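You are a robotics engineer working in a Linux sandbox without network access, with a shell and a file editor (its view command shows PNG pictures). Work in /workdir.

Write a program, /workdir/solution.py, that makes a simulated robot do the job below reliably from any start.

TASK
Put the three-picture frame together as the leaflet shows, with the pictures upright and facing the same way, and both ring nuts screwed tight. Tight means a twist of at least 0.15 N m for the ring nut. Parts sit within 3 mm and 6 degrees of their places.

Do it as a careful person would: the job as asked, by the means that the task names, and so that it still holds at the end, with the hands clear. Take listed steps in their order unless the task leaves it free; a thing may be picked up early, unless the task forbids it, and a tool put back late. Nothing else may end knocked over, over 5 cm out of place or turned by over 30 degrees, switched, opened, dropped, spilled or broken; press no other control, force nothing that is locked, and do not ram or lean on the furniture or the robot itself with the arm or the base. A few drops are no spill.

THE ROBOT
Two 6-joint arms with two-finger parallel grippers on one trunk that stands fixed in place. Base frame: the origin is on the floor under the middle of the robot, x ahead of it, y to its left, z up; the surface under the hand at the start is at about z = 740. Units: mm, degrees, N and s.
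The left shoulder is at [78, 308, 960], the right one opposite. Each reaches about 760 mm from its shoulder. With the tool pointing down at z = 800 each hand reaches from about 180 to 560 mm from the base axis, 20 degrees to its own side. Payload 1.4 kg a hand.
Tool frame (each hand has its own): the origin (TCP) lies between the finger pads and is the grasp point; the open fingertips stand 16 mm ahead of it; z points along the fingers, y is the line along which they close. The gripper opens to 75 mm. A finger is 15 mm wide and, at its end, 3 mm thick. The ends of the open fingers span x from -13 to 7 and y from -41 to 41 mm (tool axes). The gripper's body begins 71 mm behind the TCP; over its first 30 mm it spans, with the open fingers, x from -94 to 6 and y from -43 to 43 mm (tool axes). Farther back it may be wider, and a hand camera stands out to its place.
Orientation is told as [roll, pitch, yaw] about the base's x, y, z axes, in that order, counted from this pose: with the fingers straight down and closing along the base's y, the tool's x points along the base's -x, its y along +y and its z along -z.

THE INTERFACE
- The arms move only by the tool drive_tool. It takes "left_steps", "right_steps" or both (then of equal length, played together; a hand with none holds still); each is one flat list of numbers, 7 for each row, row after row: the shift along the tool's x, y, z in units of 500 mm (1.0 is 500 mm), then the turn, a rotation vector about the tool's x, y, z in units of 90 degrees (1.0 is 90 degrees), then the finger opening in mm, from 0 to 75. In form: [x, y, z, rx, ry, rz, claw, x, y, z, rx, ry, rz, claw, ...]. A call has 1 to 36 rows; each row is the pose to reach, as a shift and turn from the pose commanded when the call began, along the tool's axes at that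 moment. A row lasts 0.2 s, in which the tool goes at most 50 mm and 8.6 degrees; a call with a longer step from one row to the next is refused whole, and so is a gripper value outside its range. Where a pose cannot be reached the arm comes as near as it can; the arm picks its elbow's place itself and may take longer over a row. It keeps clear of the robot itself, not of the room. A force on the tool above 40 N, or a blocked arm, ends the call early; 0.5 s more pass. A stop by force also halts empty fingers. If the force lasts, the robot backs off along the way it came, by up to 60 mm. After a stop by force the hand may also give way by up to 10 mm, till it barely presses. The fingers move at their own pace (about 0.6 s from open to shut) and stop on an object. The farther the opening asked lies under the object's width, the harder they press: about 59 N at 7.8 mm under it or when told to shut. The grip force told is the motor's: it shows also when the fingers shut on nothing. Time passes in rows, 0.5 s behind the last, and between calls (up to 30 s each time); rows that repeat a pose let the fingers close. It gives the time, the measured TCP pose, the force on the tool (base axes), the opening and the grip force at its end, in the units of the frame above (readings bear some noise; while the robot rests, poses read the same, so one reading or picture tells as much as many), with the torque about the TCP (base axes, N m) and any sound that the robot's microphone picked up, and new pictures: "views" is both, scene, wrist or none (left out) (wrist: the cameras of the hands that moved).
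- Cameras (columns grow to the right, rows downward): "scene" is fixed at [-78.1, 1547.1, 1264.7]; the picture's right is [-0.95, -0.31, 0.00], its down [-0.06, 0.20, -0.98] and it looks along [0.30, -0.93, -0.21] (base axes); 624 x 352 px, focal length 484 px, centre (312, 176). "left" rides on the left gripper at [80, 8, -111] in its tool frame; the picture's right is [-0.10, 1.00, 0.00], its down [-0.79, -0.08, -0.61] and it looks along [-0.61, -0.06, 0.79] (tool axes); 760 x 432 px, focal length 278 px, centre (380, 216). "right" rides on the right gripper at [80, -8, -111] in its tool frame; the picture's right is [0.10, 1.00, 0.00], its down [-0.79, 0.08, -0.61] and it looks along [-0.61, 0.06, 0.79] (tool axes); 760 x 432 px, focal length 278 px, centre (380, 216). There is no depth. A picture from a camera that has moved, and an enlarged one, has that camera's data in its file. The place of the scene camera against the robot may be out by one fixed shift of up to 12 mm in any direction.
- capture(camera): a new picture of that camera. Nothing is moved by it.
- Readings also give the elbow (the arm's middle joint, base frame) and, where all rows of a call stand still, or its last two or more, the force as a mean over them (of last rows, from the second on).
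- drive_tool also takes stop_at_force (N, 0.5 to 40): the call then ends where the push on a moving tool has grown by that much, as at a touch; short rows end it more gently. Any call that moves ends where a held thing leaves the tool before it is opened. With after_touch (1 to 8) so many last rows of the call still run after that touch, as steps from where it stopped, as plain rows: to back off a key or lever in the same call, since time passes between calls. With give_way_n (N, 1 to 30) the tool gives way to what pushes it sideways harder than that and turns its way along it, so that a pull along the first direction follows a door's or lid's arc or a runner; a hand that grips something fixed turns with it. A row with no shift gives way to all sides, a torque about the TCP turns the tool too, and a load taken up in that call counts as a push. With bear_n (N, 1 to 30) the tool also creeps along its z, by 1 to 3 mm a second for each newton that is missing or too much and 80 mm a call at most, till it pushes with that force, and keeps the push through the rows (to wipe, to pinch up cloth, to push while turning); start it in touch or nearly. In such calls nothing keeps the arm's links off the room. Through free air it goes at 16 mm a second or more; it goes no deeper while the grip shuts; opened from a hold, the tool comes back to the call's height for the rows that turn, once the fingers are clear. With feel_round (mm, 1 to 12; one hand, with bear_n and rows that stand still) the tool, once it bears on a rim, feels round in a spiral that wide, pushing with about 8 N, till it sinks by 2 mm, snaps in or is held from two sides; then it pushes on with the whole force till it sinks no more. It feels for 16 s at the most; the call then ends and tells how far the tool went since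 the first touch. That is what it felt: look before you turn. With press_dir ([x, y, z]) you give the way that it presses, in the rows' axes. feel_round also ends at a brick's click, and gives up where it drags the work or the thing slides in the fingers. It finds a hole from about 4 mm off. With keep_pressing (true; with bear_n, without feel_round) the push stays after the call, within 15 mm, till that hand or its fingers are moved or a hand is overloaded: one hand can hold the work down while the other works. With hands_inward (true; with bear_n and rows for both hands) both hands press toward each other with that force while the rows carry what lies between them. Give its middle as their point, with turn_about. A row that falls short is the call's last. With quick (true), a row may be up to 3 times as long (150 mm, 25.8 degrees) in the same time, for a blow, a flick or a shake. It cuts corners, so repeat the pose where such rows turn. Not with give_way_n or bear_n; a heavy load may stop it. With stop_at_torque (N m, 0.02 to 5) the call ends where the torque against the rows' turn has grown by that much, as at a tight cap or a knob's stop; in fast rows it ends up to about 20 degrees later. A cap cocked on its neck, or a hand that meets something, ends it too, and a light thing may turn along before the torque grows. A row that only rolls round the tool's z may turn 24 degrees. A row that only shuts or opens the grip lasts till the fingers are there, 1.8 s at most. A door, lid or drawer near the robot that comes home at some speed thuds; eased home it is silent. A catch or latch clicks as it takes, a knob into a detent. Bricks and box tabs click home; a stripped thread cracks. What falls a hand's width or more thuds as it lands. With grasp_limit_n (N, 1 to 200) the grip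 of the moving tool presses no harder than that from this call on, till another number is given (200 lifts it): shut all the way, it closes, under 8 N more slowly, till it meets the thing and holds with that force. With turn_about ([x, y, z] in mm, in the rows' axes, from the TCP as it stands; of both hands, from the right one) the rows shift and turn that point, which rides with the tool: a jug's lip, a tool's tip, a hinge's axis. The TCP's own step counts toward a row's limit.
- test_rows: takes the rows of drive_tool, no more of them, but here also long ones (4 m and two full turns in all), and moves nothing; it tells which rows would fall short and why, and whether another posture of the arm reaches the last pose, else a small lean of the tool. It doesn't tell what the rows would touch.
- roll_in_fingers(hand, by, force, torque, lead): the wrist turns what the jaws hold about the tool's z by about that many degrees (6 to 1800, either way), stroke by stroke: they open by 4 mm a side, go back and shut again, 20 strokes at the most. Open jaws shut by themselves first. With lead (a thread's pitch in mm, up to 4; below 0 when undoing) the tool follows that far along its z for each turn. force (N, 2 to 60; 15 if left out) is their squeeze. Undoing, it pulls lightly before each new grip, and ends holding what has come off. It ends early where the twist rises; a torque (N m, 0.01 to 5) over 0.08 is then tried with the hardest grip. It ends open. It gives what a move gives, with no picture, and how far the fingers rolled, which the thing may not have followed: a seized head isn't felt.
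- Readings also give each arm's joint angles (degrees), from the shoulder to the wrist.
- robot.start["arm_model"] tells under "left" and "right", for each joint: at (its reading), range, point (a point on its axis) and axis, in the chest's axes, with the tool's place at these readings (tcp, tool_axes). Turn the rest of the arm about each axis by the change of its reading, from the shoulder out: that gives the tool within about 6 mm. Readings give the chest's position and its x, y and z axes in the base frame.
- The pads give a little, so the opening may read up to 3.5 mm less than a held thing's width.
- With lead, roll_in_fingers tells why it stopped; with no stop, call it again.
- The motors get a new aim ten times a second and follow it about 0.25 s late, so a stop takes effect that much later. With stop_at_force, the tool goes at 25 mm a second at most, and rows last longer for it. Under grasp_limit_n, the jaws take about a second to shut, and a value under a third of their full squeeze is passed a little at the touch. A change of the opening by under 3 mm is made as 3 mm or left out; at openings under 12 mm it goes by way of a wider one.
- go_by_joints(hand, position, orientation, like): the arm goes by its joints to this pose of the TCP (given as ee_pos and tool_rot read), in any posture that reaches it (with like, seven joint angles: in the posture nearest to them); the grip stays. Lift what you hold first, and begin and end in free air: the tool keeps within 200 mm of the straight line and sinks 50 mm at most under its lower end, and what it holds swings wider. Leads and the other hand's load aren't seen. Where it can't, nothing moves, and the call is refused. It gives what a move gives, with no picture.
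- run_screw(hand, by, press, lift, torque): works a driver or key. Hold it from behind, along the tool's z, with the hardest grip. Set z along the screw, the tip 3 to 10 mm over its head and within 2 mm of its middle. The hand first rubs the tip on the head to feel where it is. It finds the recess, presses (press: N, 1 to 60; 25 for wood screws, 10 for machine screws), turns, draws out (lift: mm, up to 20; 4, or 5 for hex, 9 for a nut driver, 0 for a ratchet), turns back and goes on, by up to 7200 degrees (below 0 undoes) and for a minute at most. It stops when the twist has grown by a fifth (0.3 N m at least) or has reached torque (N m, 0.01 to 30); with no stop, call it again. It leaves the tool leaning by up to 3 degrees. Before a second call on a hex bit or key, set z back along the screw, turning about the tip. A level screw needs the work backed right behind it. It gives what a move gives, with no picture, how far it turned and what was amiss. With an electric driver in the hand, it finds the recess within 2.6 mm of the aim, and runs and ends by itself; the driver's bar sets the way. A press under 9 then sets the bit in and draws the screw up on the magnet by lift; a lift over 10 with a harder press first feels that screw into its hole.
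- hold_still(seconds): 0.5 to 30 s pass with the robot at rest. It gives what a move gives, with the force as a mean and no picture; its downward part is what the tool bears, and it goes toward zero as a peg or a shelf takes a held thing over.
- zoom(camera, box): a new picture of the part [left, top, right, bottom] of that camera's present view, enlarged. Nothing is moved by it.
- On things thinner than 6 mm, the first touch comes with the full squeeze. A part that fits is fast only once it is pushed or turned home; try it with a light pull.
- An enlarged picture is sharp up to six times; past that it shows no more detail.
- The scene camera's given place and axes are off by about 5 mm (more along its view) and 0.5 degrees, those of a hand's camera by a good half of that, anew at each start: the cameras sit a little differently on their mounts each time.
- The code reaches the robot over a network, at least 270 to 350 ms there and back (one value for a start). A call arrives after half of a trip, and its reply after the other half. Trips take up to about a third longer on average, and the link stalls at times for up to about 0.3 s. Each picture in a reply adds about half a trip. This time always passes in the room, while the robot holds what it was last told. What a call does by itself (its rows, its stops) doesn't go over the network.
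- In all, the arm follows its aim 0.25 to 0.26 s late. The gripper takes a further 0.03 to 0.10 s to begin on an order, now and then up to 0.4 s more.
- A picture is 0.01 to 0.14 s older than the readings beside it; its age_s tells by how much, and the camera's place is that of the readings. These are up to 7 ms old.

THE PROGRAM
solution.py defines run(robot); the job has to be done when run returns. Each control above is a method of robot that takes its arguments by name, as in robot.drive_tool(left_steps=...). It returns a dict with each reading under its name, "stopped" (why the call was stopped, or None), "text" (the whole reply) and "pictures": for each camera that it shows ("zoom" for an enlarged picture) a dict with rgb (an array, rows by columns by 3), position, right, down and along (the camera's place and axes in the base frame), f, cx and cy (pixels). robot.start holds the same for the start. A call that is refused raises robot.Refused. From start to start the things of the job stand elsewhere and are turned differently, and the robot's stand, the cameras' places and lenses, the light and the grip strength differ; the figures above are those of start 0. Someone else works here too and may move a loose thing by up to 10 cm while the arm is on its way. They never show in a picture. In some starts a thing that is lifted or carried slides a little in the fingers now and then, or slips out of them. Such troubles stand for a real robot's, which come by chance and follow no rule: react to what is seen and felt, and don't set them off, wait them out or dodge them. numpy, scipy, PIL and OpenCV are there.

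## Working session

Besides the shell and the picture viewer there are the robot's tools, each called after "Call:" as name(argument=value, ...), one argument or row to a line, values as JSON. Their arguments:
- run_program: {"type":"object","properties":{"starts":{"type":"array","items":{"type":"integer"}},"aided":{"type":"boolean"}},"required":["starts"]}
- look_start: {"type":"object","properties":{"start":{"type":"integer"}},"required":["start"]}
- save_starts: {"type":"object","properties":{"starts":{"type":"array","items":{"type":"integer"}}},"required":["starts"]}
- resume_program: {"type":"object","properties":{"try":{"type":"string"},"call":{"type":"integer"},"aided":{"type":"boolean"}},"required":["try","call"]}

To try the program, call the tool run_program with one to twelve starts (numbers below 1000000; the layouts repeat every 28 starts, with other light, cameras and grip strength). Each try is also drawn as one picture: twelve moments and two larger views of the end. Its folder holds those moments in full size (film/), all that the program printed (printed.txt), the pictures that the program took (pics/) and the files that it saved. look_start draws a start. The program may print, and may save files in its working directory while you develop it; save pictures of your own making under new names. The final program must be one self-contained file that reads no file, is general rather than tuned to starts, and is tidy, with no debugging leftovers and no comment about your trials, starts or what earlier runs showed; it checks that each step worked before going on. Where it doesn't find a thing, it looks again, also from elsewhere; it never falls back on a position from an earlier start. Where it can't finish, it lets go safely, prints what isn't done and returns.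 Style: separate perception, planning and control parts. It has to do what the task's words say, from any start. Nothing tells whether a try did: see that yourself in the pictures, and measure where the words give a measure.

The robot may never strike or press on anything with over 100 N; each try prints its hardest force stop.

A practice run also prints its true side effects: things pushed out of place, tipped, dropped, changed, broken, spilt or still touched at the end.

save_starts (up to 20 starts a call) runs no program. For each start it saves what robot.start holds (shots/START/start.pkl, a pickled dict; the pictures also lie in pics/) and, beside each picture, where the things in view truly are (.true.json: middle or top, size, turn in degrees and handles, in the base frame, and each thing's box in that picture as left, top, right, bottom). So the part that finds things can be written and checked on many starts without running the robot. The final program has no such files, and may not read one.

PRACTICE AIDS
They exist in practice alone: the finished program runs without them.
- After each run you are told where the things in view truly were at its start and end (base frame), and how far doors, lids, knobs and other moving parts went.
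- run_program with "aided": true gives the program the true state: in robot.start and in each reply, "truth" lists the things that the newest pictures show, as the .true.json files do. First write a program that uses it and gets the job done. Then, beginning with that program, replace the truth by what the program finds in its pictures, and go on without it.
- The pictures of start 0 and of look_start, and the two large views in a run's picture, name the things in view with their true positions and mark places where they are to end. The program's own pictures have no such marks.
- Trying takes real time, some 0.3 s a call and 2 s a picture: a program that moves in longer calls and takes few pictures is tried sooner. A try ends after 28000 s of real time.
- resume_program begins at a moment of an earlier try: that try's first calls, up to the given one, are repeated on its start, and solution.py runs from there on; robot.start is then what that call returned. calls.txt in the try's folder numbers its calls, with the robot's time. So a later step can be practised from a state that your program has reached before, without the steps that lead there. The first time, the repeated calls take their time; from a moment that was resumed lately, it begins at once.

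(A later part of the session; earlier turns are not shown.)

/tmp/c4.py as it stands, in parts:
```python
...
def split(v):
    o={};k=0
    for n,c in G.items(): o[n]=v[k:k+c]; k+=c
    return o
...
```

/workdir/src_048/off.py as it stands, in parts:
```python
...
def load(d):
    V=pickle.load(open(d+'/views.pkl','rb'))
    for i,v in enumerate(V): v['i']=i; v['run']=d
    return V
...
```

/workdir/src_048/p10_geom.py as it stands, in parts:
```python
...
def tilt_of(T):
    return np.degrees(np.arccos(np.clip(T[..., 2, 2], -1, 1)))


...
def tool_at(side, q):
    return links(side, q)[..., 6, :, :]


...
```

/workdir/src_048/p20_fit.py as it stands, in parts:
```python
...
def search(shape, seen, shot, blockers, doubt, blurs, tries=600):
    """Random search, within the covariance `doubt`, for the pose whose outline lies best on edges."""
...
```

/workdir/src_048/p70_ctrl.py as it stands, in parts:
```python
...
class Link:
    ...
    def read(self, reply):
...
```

View /workdir/view/b.png

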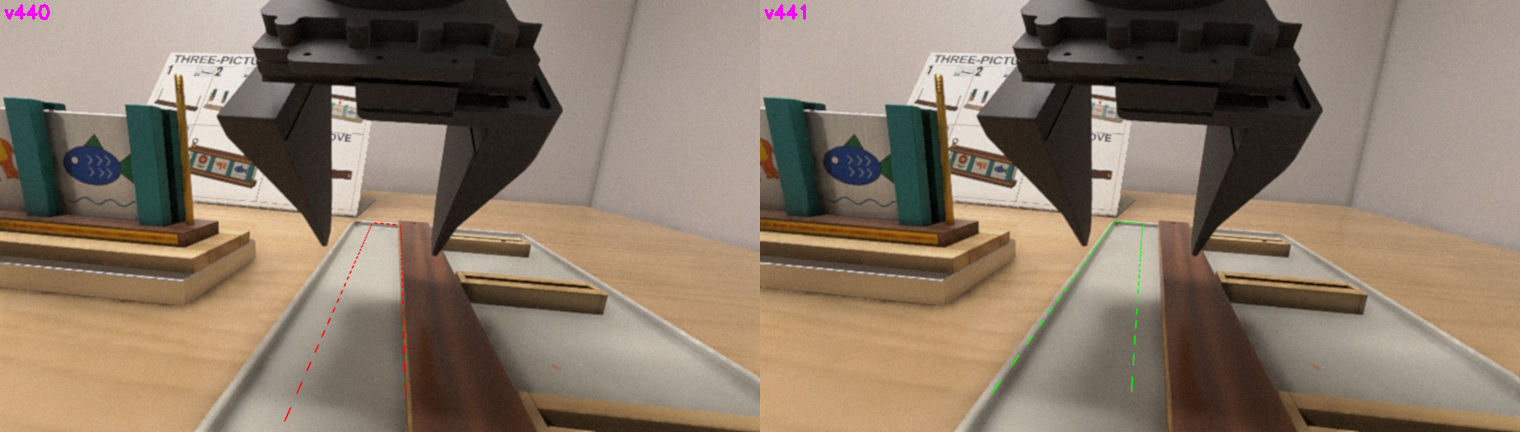

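View /workdir/view/a.png

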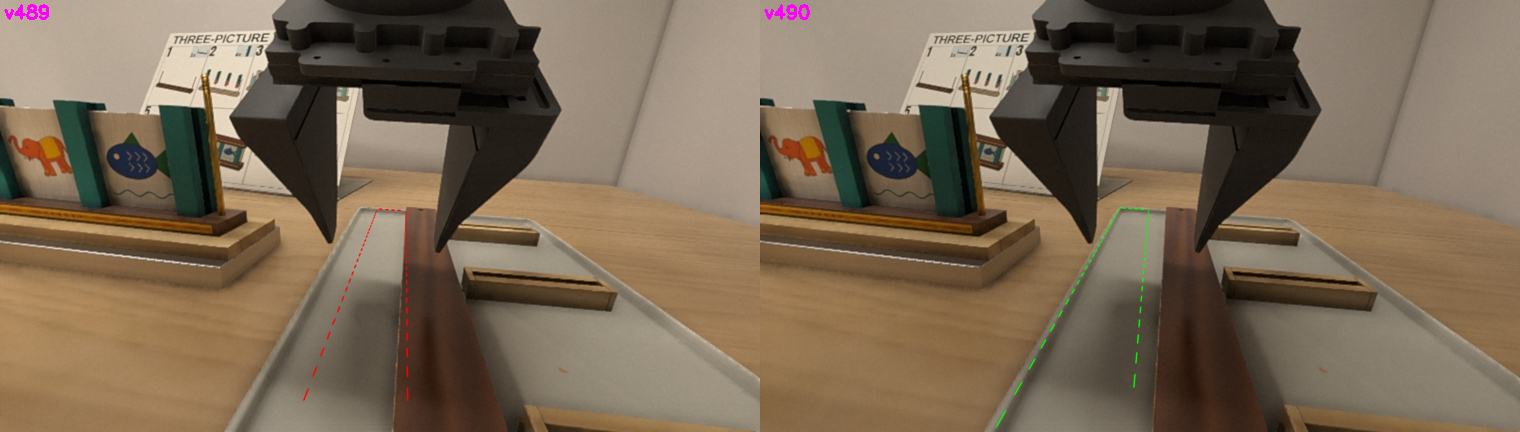

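```bash
cd /workdir && python3 - <<'E'
exec(open('/workdir/src/off.py').read().split("if __name__")[0])
import glob,re,collections
S=collections.defaultdict(list)
for r in sorted(glob.glob('runs/04[678]_*')):
    V=load(r)
    calls=[l.split() for l in open(r+'/calls.txt')]
    # looks before a pick: thing open-jawed and within 45..75 mm in front of the TCP
    for i,v in enumerate(V):
        if v['name'] in('head rail','post','picture','ring nut') and sum(u['call']==v['call'] for u in V[max(0,i-5):i+6])==1 and v['opening']>24:
            d=np.linalg.norm(v['expected'][:3,3])
            if v['name']=='picture' and v['opening']<72 and v['opening']>32: continue
            if v['name']=='head rail' and v['opening']<50: continue
            if d<260: S[v['name']].append((v['support'],v['found'],r[5:],i))
for k,s in S.items():
    a=np.array([x[0] for x in s]); print(k,len(a),np.percentile(a,[1,3,10,50]).round(2)); print([ (round(x[0],2),x[1],x[2],x[3]) for x in sorted(s)[:14]])
E
```

```text
post 453 [0.82 0.84 0.88 0.95]
[(0.76, True, '048_start94', 45), (0.76, True, '047_start89', 46), (0.77, True, '047_start94', 45), (0.79, True, '048_start119', 53), (0.82, True, '047_start97', 48), (0.82, True, '048_start117', 94), (0.82, True, '046_start90', 100), (0.82, True, '047_start92', 42), (0.82, True, '047_start89', 45), (0.83, True, '047_start89', 94), (0.83, True, '047_start102', 41), (0.83, True, '047_start84', 78), (0.84, True, '048_start115', 98), (0.84, True, '048_start124', 46)]
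picture 198 [0.59 0.66 0.75 0.85]
[(0.55, False, '047_start86', 258), (0.58, True, '047_start93', 214), (0.59, True, '047_start86', 259), (0.6, True, '047_start86', 260), (0.62, True, '047_start93', 213), (0.65, True, '048_start124', 317), (0.66, True, '048_start93', 204), (0.67, True, '048_start124', 318), (0.69, True, '048_start93', 134), (0.7, True, '048_start93', 203), (0.7, True, '046_start88', 200), (0.71, True, '047_start94', 126), (0.72, True, '047_start93', 212), (0.73, True, '047_start86', 182)]
head rail 76 [0.21 0.32 0.58 0.91]
[(0.17, False, '047_start101', 489), (0.22, False, '048_start119', 440), (0.25, False, '046_start98', 415), (0.54, False, '046_start98', 417), (0.56, True, '048_start119', 442), (0.56, True, '047_start101', 490), (0.56, True, '047_start101', 491), (0.56, True, '048_start119', 441), (0.6, True, '046_start98', 416), (0.76, True, '046_start90', 395), (0.77, True, '046_start90', 394), (0.81, True, '048_start115', 592), (0.81, True, '048_start112', 406), (0.83, True, '048_start115', 591)]
ring nut 430 [0.69 0.72 0.83 0.89]
[(0.6, True, '047_start100', 679), (0.64, True, '047_start100', 680), (0.66, True, '046_start87', 540), (0.68, True, '047_start100', 742), (0.69, True, '048_start100', 604), (0.69, True, '046_start87', 541), (0.7, True, '046_start98', 600), (0.7, True, '047_start100', 563), (0.7, True, '048_start100', 601), (0.7, True, '047_start100', 564), (0.71, True, '048_start100', 600), (0.71, True, '046_start98', 599), (0.71, True, '047_start100', 617), (0.72, True, '046_start103', 412)]
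```

```bash
cd /workdir && grep -n "CLUES\|Clue(" -A1 src/p40_spot.py | head -50; grep -n "self.look(" src/*.py | grep -v dev_
```

```text
38:CLUES = {clue.kind: clue for clue in (
39:    Clue(FOOT, *rail_points(RAIL_TOP - TABLE), [shift(z=RAIL_TOP - TABLE)], 0.7, view=0.7, step=7, yaws=range(-24, 25, 3),
40-         level=TABLE, give=0.3, sway=0.1),
41:    Clue(LEAFLET, "pale", np.r_[lattice(-90, np.linspace(-195, 195, 9), 10), lattice(-71, np.linspace(-195, 195, 9), 50)],
42-         "pale", np.r_[lattice(-110, np.linspace(-195, 195, 9), 0), lattice(-90, (-250, -230, 230, 250), (10, 30))],
--
44:    Clue(HEAD, *rail_points(14), [shift(y=y) for y in range(-60, 61, 20)], 0.7, support=0.8, step=7, yaws=range(0, 180, 4)),
45:    Clue(POST, "teal", lattice((-5, 5), (-5, 5), np.linspace(20, 82, 5)), "teal", lattice(0, 0, (-12, -6, 108, 116)),
46-         [turn(2, yaw) for yaw in range(0, 180, 45)], 0.75, spin=15),
47:    Clue(CARD, "art", lattice(0, np.linspace(-16, 16, 5), np.linspace(26, 46, 4)),
48-         "tinged", np.r_[lattice(0, (-32, 32), (22, 50, 66)), lattice(0, (-15, 0, 15), 66)],
--
50:    Clue(TRAY, "pale", tray_rim(-12), "pale", tray_rim(15), [np.eye(4)], 0.65, view=0.7, step=10, yaws=range(-90, 90, 5),
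51-         level=TABLE, give=0.5, sway=0.2),
52:    Clue(NUT, "brass", lattice((-8, -3, 3, 8), (-8, -3, 3, 8), 9), "brass", ring_of(circle(30, 10), 9),
53-         [turn(2, yaw) @ shift(x=-14) @ LYING for yaw in range(0, 360, 40)] + [turn(2, yaw) for yaw in range(0, 180, 45)],
--
56:FALLEN = [Clue(POST, "teal", lattice(np.linspace(-36, 36, 7), (-4, 4), 12),
57-               "teal", np.r_[lattice((-30, 0, 30), (-26, 26), 9), lattice((-60, 60), (-5, 5), 9)],
--
59:          replace(CLUES[NUT], base=HEAD)]
60-ART_HUES = {"flower": 3.0, "elephant": 42.0, "fish": -123.0}
src/p80_skills.py:64:            found.append(any([self.look(lookout.hand, thing, *others, frame=frame, margin=margin) for frame in frames]))
src/p80_skills.py:73:        if not self.look(hand, thing, margin=15):
src/p80_skills.py:75:            if not self.look(hand, thing, margin=25):
src/p80_skills.py:80:            self.look(hand, thing)
src/p80_skills.py:113:            if not self.look(hand, nut, margin=15) and height > 20:
src/p80_skills.py:179:            self.look(self.move.hand, thing)
src/p90_job.py:188:                found = self.look(hand, thing, *others) and all(np.less(self.off_goal(thing), (3, 90 if kind is NUT else 4)))
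```

```bash
cd /workdir && python3 - <<'E'
import glob,re,numpy as np
for f in sorted(glob.glob('/workdir/runs/04[678]_*/notes.txt')+glob.glob('/workdir/runs/03[789]_*/notes.txt')):
    q=None; n=0; sat=0; mx=np.zeros(6)
    for l in open(f):
        if l.startswith('  view'): q=l.split(' q ')[-1].strip()
        if l.startswith('  level'):
            v=re.findall(r'\[([^\]]*)\]',l); c=np.array([float(x) for x in v[1].split()]); mx=np.where(np.abs(c)>np.abs(mx),c,mx)
        if l.startswith('  aim'): n+=1
        if l.startswith('  PECK') or l.startswith('TROUBLE'):
            if n>=11 or np.abs(mx).max()>0.9: print(f.split('/')[-2],l.split()[0],n,mx,q)
            n=0; mx=np.zeros(6)
E
```

```text
037_start29 PECK 11 [ 0.08 -0.09 -0.16  0.04 -0.02  0.08] [29.96 33.80 69.71 57.22 102.53 28.14]
037_start31 PECK 15 [-0.06  0.14 -0.41  0.22 -0.05 -0.02] [31.45 34.48 66.79 70.69 96.05 31.40]
037_start40 PECK 11 [ 0.12  0.1   0.11 -0.25  0.12  0.11] [33.78 34.27 71.08 41.18 108.94 28.38]
037_start42 TROUBLE 15 [ 0.12 -0.35 -0.03 -0.12  0.1   0.05] [40.72 44.12 52.92 60.76 106.45 38.10]
037_start43 TROUBLE 15 [ 0.02  0.6  -0.42  0.11  0.01  0.  ] [42.68 46.95 45.69 75.73 101.49 41.98]
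037_start43 PECK 13 [ 0.05 -0.26 -0.09 -0.07  0.03  0.08] [42.69 49.57 41.21 78.07 101.09 41.91]
037_start43 PECK 14 [ 0.1   0.09  0.02 -0.41  0.13 -0.1 ] [56.28 44.23 54.30 54.13 124.20 49.52]
037_start43 PECK 11 [-0.03 -0.16  0.18 -0.07  0.07  0.02] [36.64 25.25 81.42 54.48 104.43 34.70]
038_start67 PECK 14 [-0.08 -0.14 -0.52  0.21 -0.22  0.01] [24.95 32.35 73.63 46.39 102.58 24.55]
038_start69 PECK 11 [-0.13  0.04 -0.32  0.06 -0.05 -0.02] [28.72 38.58 60.29 65.78 99.19 25.78]
038_start73 PECK 2 [-0.02  0.39 -1.    0.53 -0.02  0.07] [27.27 47.06 60.37 67.38 74.44 -58.37]
038_start73 PECK 11 [ 0.08 -0.07  0.23 -0.2   0.18  0.  ] [34.28 42.76 53.51 66.21 102.95 31.45]
038_start73 PECK 11 [-0.03 -0.06  0.08  0.01  0.13  0.04] [25.29 30.74 73.96 56.16 99.24 23.80]
039_start35 TROUBLE 18 [ 0.07 -0.29 -0.31 -1.    0.71 -0.12] [46.02 29.67 105.91 -19.69 132.86 18.68]
039_start35 TROUBLE 20 [-0.15 -0.58 -0.79 -1.    1.    1.  ] [46.82 32.82 96.86 -5.09 132.54 13.80]
039_start37 PECK 13 [ 0.02  0.21  0.12 -0.17  0.   -0.08] [36.87 40.13 56.50 72.74 95.20 36.77]
039_start37 PECK 17 [-0.01 -0.25 -0.18  0.14 -0.08  0.03] [36.87 40.13 56.50 72.74 95.20 36.77]
039_start37 PECK 11 [ 0.01 -0.1   0.13 -0.25 -0.01  0.06] [50.07 38.43 61.81 56.57 112.25 46.28]
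046_start103 PECK 11 [-0.07  0.24  0.23 -0.41 -0.16 -0.02] [46.67 52.27 41.88 54.32 64.85 -36.83]
046_start85 PECK 13 [ 0.05 -0.05  0.34 -0.45 -0.05  0.11] [20.48 22.37 87.29 46.86 99.64 19.07]
046_start88 PECK 12 [ 0.03 -0.09  0.22 -0.31  0.1   0.06] [12.13 23.18 86.08 38.77 95.43 11.46]
046_start96 PECK 11 [-0.07  0.21 -0.43  0.43 -0.02  0.04] [33.49 34.66 70.71 41.70 108.24 28.25]
046_start98 PECK 12 [ 0.02 -0.09  0.03  0.3  -0.04  0.04] [52.40 43.96 60.78 38.98 125.97 40.41]
047_start102 PECK 14 [-0.04  0.09  0.   -0.03  0.05 -0.06] [41.76 34.66 69.94 46.88 112.86 37.16]
047_start92 PECK 17 [-0.12  0.18  0.34 -0.39 -0.12 -0.05] [29.03 36.53 63.61 63.45 95.57 28.97]
048_start100 PECK 15 [ 0.1  -0.03  0.18 -0.13  0.06  0.1 ] [25.22 21.67 86.83 45.61 100.34 28.51]
048_start100 PECK 13 [-0.03  0.11  0.1  -0.08  0.01 -0.12] [13.65 14.46 97.73 39.44 96.15 18.06]
048_start112 PECK 11 [-0.02 -0.1  -0.18 -0.12 -0.05 -0.08] [22.76 32.43 69.99 61.85 93.68 22.09]
048_start113 PECK 20 [-0.14 -0.27 -0.19  0.06 -0.05 -0.06] [40.99 38.34 64.78 52.21 112.32 35.26]
048_start119 PECK 11 [-0.2   0.13 -0.09 -0.08 -0.3  -0.19] [13.12 15.98 101.10 23.12 97.76 12.18]
048_start93 PECK 16 [-0.04 -0.34  0.08 -0.13  0.06 -0.1 ] [49.87 38.31 62.37 56.14 111.89 45.60]
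048_start93 PECK 11 [ 0.   -0.15 -0.07 -0.03 -0.06 -0.02] [31.81 14.05 97.50 43.06 103.16 29.16]
048_start93 TROUBLE 24 [-0.32 -1.   -0.84  1.    0.35 -1.  ] [6.24 13.72 124.01 6.91 26.39 -51.16]
048_start93 PECK 15 [-0.31 -1.   -0.59  1.   -0.05 -0.92] [6.90 14.79 122.14 7.60 26.54 -51.98]
048_start94 PECK 15 [ 0.01 -0.06  0.47 -0.63  0.17 -0.05] [41.16 43.25 54.73 60.08 107.58 39.28]
048_start94 PECK 11 [ 0.02  0.07 -0.23 -0.11  0.08  0.02] [41.16 43.25 54.73 60.08 107.58 39.28]
```

```bash
cd /workdir && W=170 ./nt 048_start93 | awk '/DONE.*post 4/{f=1} /DONE.*head rail/{f=0} f' | grep -v "  aim\|level" | cut -c1-170 | head -70
```

```text
DONE c207 t393 post 4
move picture 0.83 right lean 10 70.00 [416.12 -32.78 831.07] True
  near [0.36 0.30 0.01 -0.23 0.20 -0.21]
take picture right miss [1.14 -0.07 0.75 -0.11 -0.06 0.30] width 69.00
  view [0.52 0.04 -0.85] [126.34 -251.12 -62.28] q [36.90 39.38 58.33 71.49 94.94 36.48]
  mouth [0.22 -40.36 76.01] [0.11 40.43 75.98]
  PECK c237 [-0.96 -0.34 -2.92] [-1.17 -0.34 -3.52]
  grooves [-0.13 -5.64 -2.55] [-0.25 -5.28 -3.11] [0.04 -0.74] [0.07 -0.67]
  grooves [-0.33 -5.21 -5.91] [-0.11 -5.74 -6.81] [0.12 -1.32] [0.14 -1.21]
  grooves [-0.98 -6.42 -18.58] [0.46 -5.36 -18.72] [-0.05 0.25] [-0.58 0.27]
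card in [1.15 1.00 57.37 -0.07 -0.02 0.40]
SETTLED picture True [0.07 -0.00 0.36 -0.01 0.06 0.30] None
DONE c248 t459 picture 1
move picture 0.48 right lean 30 70.00 [416.67 48.62 831.00] True
  near [-1.15 0.10 0.65 0.17 0.22 0.16]
take picture right miss [0.70 -1.34 -0.37 -0.01 -0.03 -0.41] width 69.00
  view [0.73 0.04 -0.68] [71.23 -271.76 -62.85] q [49.87 38.31 62.37 56.14 111.89 45.60]
  mouth [0.47 40.14 76.00] [-0.14 121.52 75.98]
  PECK c291 [0.12 0.14 -0.80] [0.43 0.14 -1.55]
  grooves [-0.06 6.26 -0.56] [-0.44 5.18 -1.23] [0.34 0.31] [0.22 -0.20]
  grooves [0.19 5.64 -4.20] [0.09 5.70 -5.28] [0.30 -0.22] [0.22 -0.23]
  grooves [0.52 6.94 -20.27] [-0.45 4.99 -20.79] [0.16 0.22] [-0.28 0.21]
card in [0.85 0.85 55.49 -0.40 -0.06 0.11]
SETTLED picture True [-0.03 -0.00 -0.32 -0.03 -0.03 0.48] None
DONE c302 t553 picture 2
move picture 0.01 right lean 25 70.00 [416.10 -113.41 831.12] True
  near [0.39 -1.83 0.38 -0.11 -0.32 0.17]
  near [3.21 -0.28 1.00 -0.46 0.46 0.15]
take picture right miss [0.91 -0.13 0.30 -0.08 0.31 0.13] width 69.00
  view [0.69 0.03 -0.72] [-33.94 -268.80 -92.10] q [31.81 14.05 97.50 43.06 103.16 29.16]
  mouth [-0.06 -121.62 75.98] [0.58 -40.41 75.98]
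  PECK c341 [-1.07 -0.66 -2.59] [-1.28 -0.67 -3.98]
  grooves [0.42 -5.07 -2.59] [0.22 6.69 -4.05] [0.00 -0.45] [-0.29 -0.38]
  grooves [0.32 -5.18 -5.04] [0.03 6.82 -6.75] [0.23 -0.87] [-0.22 -0.81]
  grooves [-0.31 -6.47 -17.06] [-0.06 5.30 -17.08] [0.00 0.31] [-0.24 0.50]
card in [0.76 0.86 58.94 -0.01 0.20 -0.13]
SETTLED picture True [-0.05 0.00 -0.42 0.02 -0.05 -0.35] None
DONE c354 t637 picture 3
move head rail 0.20 right lean 15 34.00 [417.19 -32.26 846.99] True
  near [0.17 0.01 0.08 -0.15 -0.19 -0.44]
take head rail right miss [1.26 0.02 -0.97 -0.15 0.11 -0.43] width 33.60
STOP 363 stopped in row 4 (right hand): the held thing left the tool; the commanded pose is now the measured one
TROUBLE c364 the right arm was stopped: stopped in row 4 (right hand): the held thing left the tool; the commanded pose is now the measured one
ORIENT left False 0.93/45 0.76/17 0.94/15 0.82/20 0.91/20
ORIENT left False 0.93/45 0.76/17 0.94/15 0.82/20 0.91/20
D v387 l leaflet score 0.85  sup [1.00] 25 at 740,10 tilt 3 dz 2 
D v388 l head rail score 0.77  sup [0.97 0.97 0.95] 43 at 395,-293 tilt 0 dz -4 true 16
D v389 l ring nut score 0.97  sup [0.89 0.89 0.89] 43 at 553,316 tilt 0 dz -0 true 12
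D v390 l ring nut score 0.73  sup [0.86 0.86 0.86] 45 at 571,124 tilt 0 dz -6 true 12
D v392 l tray score 0.75  sup [0.99] 34 at 470,320 tilt 0 dz -0 true 52
ORIENT right False 0.96/41 0.92/18 0.92/18 0.84/18 0.96/14
ORIENT right False 0.96/41 0.92/18 0.92/18 0.84/18 0.96/14
D v409 r tray score 0.71  sup [0.99] 34 at 420,-350 tilt 0 dz 1 true 35
move head rail 0.48 right lean 10 34.00 [417.18 -32.18 847.00] True
  near [0.47 1.62 0.25 -0.08 -0.04 0.08]
take head rail right miss [1.60 1.17 -0.21 -0.08 0.42 0.10] width 33.60
STOP 397 stopped in row 5 (right hand): the held thing left the tool; the commanded pose is now the measured one
TROUBLE c398 the right arm was stopped: stopped in row 5 (right hand): the held thing left the tool; the commanded pose is now the measured one
ORIENT left False 0.90/36 0.85/14 0.96/16 0.80/20 0.93/24
ORIENT left False 0.90/36 0.85/14 0.96/16 0.80/20 0.93/24
D v427 l leaflet score 0.91  sup [1.00] 25 at 740,10 tilt 2 dz 2 
D v428 l ring nut score 0.92  sup [0.89 0.88 0.88] 43 at 553,316 tilt 0 dz -0 true 12
D v429 l ring nut score 0.71  sup [0.86 0.86 0.86] 44 at 571,121 tilt 0 dz -6 true 15
D v431 l tray score 0.75  sup [0.99] 35 at 450,320 tilt 0 dz -0 true 33
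ORIENT right False 0.91/47 0.92/18 0.93/18 0.89/16 0.96/14
ORIENT right False 0.91/47 0.92/18 0.93/18 0.89/16 0.96/14
D v446 r head rail score 0.85  sup [0.96 0.95 0.95] 39 at 423,-286 tilt 2 dz 8 true 54
D v447 r tray score 0.73  sup [0.99] 33 at 420,-350 tilt 0 dz 1 true 35
move head rail 0.49 right lean 10 34.00 [417.30 -32.27 846.98] True
  near [0.35 -0.50 -0.05 -0.15 -0.22 -0.09]
```

```bash
cd /workdir && ls runs/048_start93 | head -30; python3 - <<'E'
import pickle,glob,gzip,numpy as np
print(open('/workdir/src/dev_base.py').read())
E
```

```text
c100.pkl
c145.pkl
c177.pkl
c207.pkl
c248.pkl
c302.pkl
c354.pkl
c480.pkl
c525.pkl
c55.pkl
c605.pkl
c743.pkl
c895.pkl
c964.pkl
calls.txt
film
film.png
log.pkl
notes.txt
pics
printed.txt
solution.py
views.pkl
import pickle, traceback, time
np.set_printoptions(precision=2, suppress=True, linewidth=200)
VIEWS = []; NOTES = []
def note(*a):
    NOTES.append(' '.join(str(x) for x in a))
_fit = Eye.fit
def fit_logged(self, shot, body, shape=None, *a, **k):
    seen, _, doubt = self.world.expect(body, self.hand); bl = self.world.blockers(self.hand, body); t0 = time.process_time()
    f = _fit(self, shot, body, shape, *a, **k)
    name = 'fingers' if isinstance(body, Hand) else body.kind.name
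    if not hasattr(shot, 'jpg'): shot.jpg = cv2.imencode('.jpg', shot.rgb[..., ::-1], [1, 97, cv2.IMWRITE_JPEG_SAMPLING_FACTOR, cv2.IMWRITE_JPEG_SAMPLING_FACTOR_444])[1]
    VIEWS.append(dict(jpg=shot.jpg, f=shot.f, cx=shot.centre[0] + .5, cy=shot.centre[1] + .5, name=name, side=self.hand.side, expected=seen, doubt=doubt, blockers=bl,
                      seen=f.seen, support=f.support, found=f.found, opening=self.hand.opening, camera=self.hand.camera, reading=self.hand.reading.copy(), call=CALLS[0]))
    note('  v%d' % (len(VIEWS) - 1), self.hand.side[0], name, 'z%.1f' % (shot.f / 278), 'sup %.2f' % f.support, f.pieces, '' if f.found else 'LOST', offset(seen, f.seen), 'sd', np.sqrt(np.diag(doubt)).round(1), '%.1fs' % (time.process_time() - t0))
    return f
Eye.fit = fit_logged
CALLS = [0]; TRUTH = {}
_call = Link.call
def call_logged(self, control, **k):
    CALLS[0] += 1
    r = _call(self, control, **k)
    if r.get('truth'): TRUTH['last'] = r['truth']
    if r.get('stopped'): note('STOP', CALLS[0], r['stopped'][:110])
    for key in r:
        if not key.startswith(('left_', 'right_', 'chest', 'time', 'text', 'head pan', 'truth', 'pictures', 'stopped')) and 'allow' not in key and key != 'taken' and control != 'zoom': note('KEY', CALLS[0], key, str(r[key])[:150])
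    return r
Link.call = call_logged
def dump():
    pickle.dump(VIEWS, open('views.pkl', 'wb')); open('notes.txt', 'w').write('\n'.join(NOTES) + '\n')
def truths(robot):
    T = {}
    for t in robot.start['truth']: T.setdefault(t['name'], []).append(t)
    return T
def true_pose(t, kind, sign=1):
    return pose(t['centre']) @ turn(2, t['yaw'] + 90) @ turn(1, sign * t['tilt']) @ pose(-kind.middle)
```

```bash
cd /workdir && python3 - <<'E'
import pickle,numpy as np
np.set_printoptions(precision=1,suppress=True,linewidth=200)
L=pickle.load(open('runs/048_start93/log.pkl','rb'))
print(type(L),len(L),L[0].keys())
for i,l in enumerate(L):
    c=l.get('call',i+1)
    if 359<=c<=365 or 393<=c<=399 or 430<=c<=437: print(c,{k:(np.round(v,1) if not isinstance(v,(str,dict,type(None))) and np.size(v)<8 else '') for k,v in l.items()})
E
grep -n "left the tool" runs/0[34]*/notes.txt | cut -c1-120 | awk -F: '{print $1}' | sort | uniq -c
```

```text
<class 'list'> 593 dict_keys(['call', 'side', 'cmd', 'q', 'F', 'M', 'w', 'g', 't'])
359 {'call': np.int64(359), 'side': '', 'cmd': '', 'q': array([  2. ,  20.3, 129.1,  13.1,  89.1,  -3.2]), 'F': array([-2.2, -1.1,  1. ]), 'M': array([0. , 0.1, 0. ]), 'w': np.float64(56.0), 'g': np.float64(0.1), 't': np.float64(652.2)}
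361 {'call': np.int64(361), 'side': '', 'cmd': '', 'q': array([  2. ,  24.8, 128.8,   9.2,  89.1,  -3.1]), 'F': array([-3.4, -0.7,  2.8]), 'M': array([-0.,  0., -0.]), 'w': np.float64(56.0), 'g': np.float64(0.1), 't': np.float64(654.5)}
362 {'call': np.int64(362), 'side': '', 'cmd': '', 'q': array([  2.1,  25.1, 128.4,   9.3,  89.4,  -3.3]), 'F': array([-3.4, -1.3,  2.1]), 'M': array([0., 0., 0.]), 'w': np.float64(33.6), 'g': np.float64(50.7), 't': np.float64(655.9)}
365 {'call': np.int64(365), 'side': '', 'cmd': '', 'q': array([-28. ,   0.7,  99.1,  79.8,  90. , -28.1]), 'F': array([0.6, 0.2, 0.1]), 'M': array([-0., -0.,  0.]), 'w': np.float64(42.0), 'g': np.float64(0.0), 't': np.float64(660.2)}
393 {'call': np.int64(393), 'side': '', 'cmd': '', 'q': array([  1.7,  24.1, 129.9,  14. ,  89.2,  -3.6]), 'F': array([-1.2,  1. ,  2. ]), 'M': array([ 0., -0.,  0.]), 'w': np.float64(56.0), 'g': np.float64(0.1), 't': np.float64(718.3)}
394 {'call': np.int64(394), 'side': '', 'cmd': '', 'q': array([  1.6,  24.1, 130. ,  13.9,  89.4,  -3.6]), 'F': array([-1.4, -0.1,  1.7]), 'M': array([-0.1,  0.1, -0. ]), 'w': np.float64(33.6), 'g': np.float64(50.6), 't': np.float64(720.2)}
395 {'call': np.int64(395), 'side': '', 'cmd': '', 'q': array([  1.7,  20. , 128.6,  19.7,  89.4,  -3.6]), 'F': array([ 0.8, -0.3, -4. ]), 'M': array([ 0. , -0.1,  0. ]), 'w': np.float64(33.6), 'g': np.float64(50.3), 't': np.float64(721.9)}
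399 {'call': np.int64(399), 'side': '', 'cmd': '', 'q': array([-28.6,   1.6,  99.2,  79.9,  89.8, -28.4]), 'F': array([ 0. , -0.5,  0. ]), 'M': array([-0., -0., -0.]), 'w': np.float64(42.0), 'g': np.float64(0.1), 't': np.float64(727.5)}
431 {'call': np.int64(431), 'side': '', 'cmd': '', 'q': array([ 39.3,  39.5,  65.4,  66.6,  81.4, -51. ]), 'F': array([5.3, 3.8, 0.8]), 'M': array([-0.1,  0. , -0.1]), 'w': np.float64(33.6), 'g': np.float64(51.2), 't': np.float64(801.2)}
433 {'call': np.int64(433), 'side': '', 'cmd': '', 'q': array([  0.3,   9.8, 143.9,  -9.7,  26.8,  42.4]), 'F': array([0.1, 1.7, 2.7]), 'M': array([0.1, 0. , 0. ]), 'w': np.float64(42.0), 'g': np.float64(0.0), 't': np.float64(806.3)}
435 {'call': np.int64(435), 'side': '', 'cmd': '', 'q': array([22.8,  3.3, 82.5, 77.6, 67.9, 13.7]), 'F': array([-3.3,  1.3, -3.3]), 'M': array([-0.1, -0. ,  0. ]), 'w': np.float64(42.0), 'g': np.float64(0.0), 't': np.float64(810.7)}
      4 runs/030_start2/notes.txt
      1 runs/033_start0/notes.txt
      2 runs/033_start11/notes.txt
      4 runs/033_start13/notes.txt
     10 runs/033_start2/notes.txt
      2 runs/033_start4/notes.txt
      7 runs/035_start8/notes.txt
      1 runs/035_start9/notes.txt
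      2 runs/039_start33/notes.txt
      2 runs/039_start35/notes.txt
      2 runs/040_start33/notes.txt
      2 runs/041_start33/notes.txt
      2 runs/046_start85/notes.txt
      2 runs/046_start88/notes.txt
      1 runs/046_start96/notes.txt
      1 runs/047_start84/notes.txt
      2 runs/047_start89/notes.txt
      1 runs/048_start112/notes.txt
      5 runs/048_start93/notes.txt
```

```bash
cd /workdir && cat > dev/nutgrips.py <<'E'
# statistics of grips on lying nuts: geometry at the last look before shutting, and outcome
exec(open('/workdir/src/off.py').read().split("if __name__")[0])
import glob,re
rows=[]
for r in sorted(sum([glob.glob(a) for a in sys.argv[1:]],[])):
    V=load(r); L=pickle.load(open(r+'/log.pkl','rb'))
    lines=open(r+'/notes.txt').read().split('\n'); last=None
    for n,l in enumerate(lines):
        m=re.match(r'  v(\d+) \w ring nut',l)
        if m: last=int(m.group(1))
        if l.startswith('move ring nut'): mv=l.split()
        if l.startswith('take ring nut') and 'width' in l:
            v=V[last]; w=float(l.split()[-1]); side=v['side']
            nxt=[x for x in L if x['call']>v['call'] and x['g']>5][0] if False else None
            nut=v['camera']@v['seen']
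            if tilt_of(nut)<45: continue
            cands=[x for x in L if x['call']>v['call']]
            q=cands[0]['q']; 
            tool=tool_at(side,v['reading']); lean=180-tilt_of(tool)
            z=tool[:3,2]; ax=nut[:3,2]
            bad=any(x.startswith('TROUBLE') for x in lines[n+1:n+4])
            fwd=z@tool[:3,0]
            y=tool[:3,1]
            print('%-14s v%-4d %s nut %4.0f %4.0f %3.0f lean %2.0f xz %5.2f roll %3.0f axis.y %4.2f axis.z %5.2f want %5s got %5.1f %s %s'%(r[5:],last,side[0],*nut[:3,3],lean,tool[2,0],np.degrees(np.arcsin(y[2])),abs(ax@y),ax@z,mv[7],w,re.search(r'\[([^\]]*)\]',l).group(1)[:17],'BAD' if bad else ''))
E
python3 dev/nutgrips.py 'runs/04[678]_*' > /tmp/ng.txt; wc -l /tmp/ng.txt; grep BAD /tmp/ng.txt; echo; awk '$9>=26' /tmp/ng.txt | grep -v BAD | grep -v "want 24" | head -50
```

```text
138 /tmp/ng.txt
046_start85    v532  l nut  614  197 754 lean 51 xz -0.50 roll -36 axis.y 0.30 axis.z  0.43 want 17.88 got   0.0 -1.76 -4.54 -2.15 BAD
046_start85    v581  l nut  630  197 753 lean 31 xz  0.01 roll  31 axis.y 0.01 axis.z  0.05 want 16.00 got  11.1 -0.08 2.78 -2.60  BAD
047_start100   v564  l nut  640  214 754 lean 40 xz -0.46 roll  26 axis.y 0.12 axis.z  0.70 want 16.00 got   0.0 0.31 1.56 -1.24 - BAD
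047_start100   v618  l nut  679  210 753 lean 43 xz -0.62 roll  15 axis.y 0.33 axis.z  0.71 want 17.88 got   0.0 -0.52 0.82 -2.25  BAD
047_start100   v680  l nut  653  237 752 lean 55 xz -0.53 roll  39 axis.y 0.07 axis.z  0.71 want 16.00 got   0.0 1.03 4.21 -1.08 - BAD
047_start89    v494  r nut  358  -35 752 lean 29 xz  0.49 roll  -2 axis.y 0.04 axis.z -0.25 want 24.00 got  22.9 -0.82 0.26 -0.04  BAD
048_start124   v564  l nut  627   46 751 lean 38 xz -0.40 roll -28 axis.y 0.33 axis.z  0.53 want 17.88 got   0.0 -1.55 1.50 -0.62  BAD
048_start124   v622  l nut  592   18 749 lean 40 xz -0.01 roll -40 axis.y 0.06 axis.z  0.03 want 16.00 got   0.0 -1.98 -1.26 -2.18 BAD
048_start124   v679  l nut  612   53 752 lean 45 xz -0.35 roll  38 axis.y 0.13 axis.z -0.28 want 16.00 got   0.0 -0.40 1.85 -0.96  BAD
048_start124   v738  l nut  584   42 751 lean 29 xz -0.39 roll -16 axis.y 0.54 axis.z  0.40 want 19.75 got  14.3 0.79 1.44 -0.18 - BAD

046_start103   v409  r nut  521   65 752 lean 42 xz -0.67 roll  -1 axis.y 0.01 axis.z  0.84 want 16.00 got  15.5 -2.33 -1.91 0.45  
046_start85    v631  l nut  635  198 752 lean 27 xz -0.03 roll -27 axis.y 0.01 axis.z  0.08 want 16.00 got  15.4 0.31 -1.86 -1.25  
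046_start87    v541  l nut  537  248 754 lean 47 xz -0.73 roll  -2 axis.y 0.00 axis.z  0.71 want 16.00 got  15.4 -1.47 0.69 -0.89  
046_start88    v396  l nut  580  207 757 lean 34 xz -0.49 roll -16 axis.y 0.09 axis.z -0.27 want 16.00 got  14.3 0.97 -4.12 -0.03  
046_start88    v488  l nut  606  134 757 lean 43 xz -0.68 roll  -1 axis.y 0.02 axis.z -0.46 want 16.00 got  15.4 0.90 -0.05 -0.84  
046_start96    v466  l nut  608  200 757 lean 41 xz -0.58 roll  17 axis.y 0.05 axis.z  0.79 want 16.00 got  14.4 -0.24 0.24 -0.19  
046_start96    v556  l nut  623   46 752 lean 46 xz -0.56 roll -27 axis.y 0.32 axis.z  0.69 want 17.88 got  14.4 0.52 -0.04 -0.28  
046_start98    v600  l nut  628  214 752 lean 35 xz -0.47 roll  19 axis.y 0.31 axis.z  0.61 want 17.88 got  14.5 1.12 -0.11 -0.14  
046_start98    v605  r nut  357   12 751 lean 30 xz -0.45 roll  12 axis.y 0.00 axis.z -0.26 want 16.00 got  15.4 0.18 -0.18 -2.29  
047_start100   v481  l nut  538  137 757 lean 28 xz -0.47 roll   2 axis.y 0.01 axis.z -0.22 want 16.00 got  15.5 -0.48 -2.01 -0.47 
047_start100   v742  l nut  645  241 754 lean 42 xz -0.63 roll -13 axis.y 0.08 axis.z -0.41 want 16.00 got  14.6 0.62 -0.72 0.38 0 
047_start102   v434  l nut  554  182 757 lean 28 xz -0.47 roll  -1 axis.y 0.03 axis.z -0.22 want 16.00 got  15.3 -1.86 0.80 0.20 - 
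047_start84    v450  l nut  536   71 757 lean 37 xz -0.54 roll -14 axis.y 0.29 axis.z -0.36 want 17.88 got  14.4 -1.09 -0.45 -0.90 
047_start89    v484  l nut  576  295 754 lean 31 xz -0.51 roll  -0 axis.y 0.01 axis.z  0.49 want 16.00 got  15.3 -0.18 0.62 -0.67  
047_start92    v450  l nut  538  161 757 lean 33 xz -0.43 roll -20 axis.y 0.12 axis.z -0.23 want 16.00 got  14.3 0.54 0.62 -0.74 0 
047_start92    v539  l nut  643  310 753 lean 43 xz -0.67 roll   8 axis.y 0.29 axis.z  0.79 want 17.88 got  14.4 0.13 0.58 -0.97 0 
047_start94    v511  l nut  561  356 757 lean 31 xz -0.51 roll  -1 axis.y 0.05 axis.z -0.27 want 16.00 got  15.5 -0.44 1.40 -0.79  
048_start100   v518  l nut  539  140 756 lean 28 xz -0.47 roll   2 axis.y 0.00 axis.z -0.22 want 16.00 got  15.5 0.88 0.37 -1.35 0 
048_start100   v601  l nut  640  216 752 lean 40 xz -0.46 roll  26 axis.y 0.12 axis.z  0.70 want 16.00 got  14.9 0.52 0.29 -0.87 - 
048_start112   v472  l nut  539   70 756 lean 37 xz -0.54 roll -15 axis.y 0.29 axis.z -0.36 want 17.88 got  14.3 1.36 -0.36 -0.62  
048_start112   v554  l nut  596  154 756 lean 36 xz -0.51 roll  17 axis.y 0.07 axis.z -0.30 want 16.00 got  14.6 -0.64 1.13 -0.53  
048_start113   v486  l nut  368  -11 752 lean 30 xz -0.49 roll  -4 axis.y 0.06 axis.z -0.30 want 16.00 got  14.5 1.49 0.67 0.17 -0 
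048_start113   v563  l nut  608  198 754 lean 30 xz  0.40 roll  17 axis.y 0.07 axis.z  0.45 want 16.00 got  15.0 0.51 -0.80 -2.09  
048_start117   v653  l nut  581  296 754 lean 31 xz -0.51 roll   0 axis.y 0.01 axis.z  0.49 want 16.00 got  15.4 1.27 0.32 -0.46 0 
048_start119   v647  l nut  649   56 752 lean 43 xz -0.63 roll -15 axis.y 0.12 axis.z -0.37 want 17.88 got  14.4 -0.28 0.53 1.23 - 
048_start124   v484  l nut  610  199 757 lean 38 xz -0.35 roll  31 axis.y 0.12 axis.z  0.72 want 17.88 got  14.3 -1.72 -1.39 -0.53 
048_start124   v787  l nut  585   40 752 lean 31 xz -0.43 roll -17 axis.y 0.34 axis.z  0.52 want 17.88 got  14.9 -0.54 1.15 0.72 0 
048_start124   v792  l nut  517  235 756 lean 28 xz -0.46 roll   1 axis.y 0.07 axis.z -0.26 want 16.00 got  14.4 -0.41 0.63 -0.51  
048_start93    v596  l nut  576  114 752 lean 31 xz -0.47 roll  12 axis.y 0.18 axis.z -0.19 want 17.88 got  14.4 0.14 -0.18 -0.03  
```

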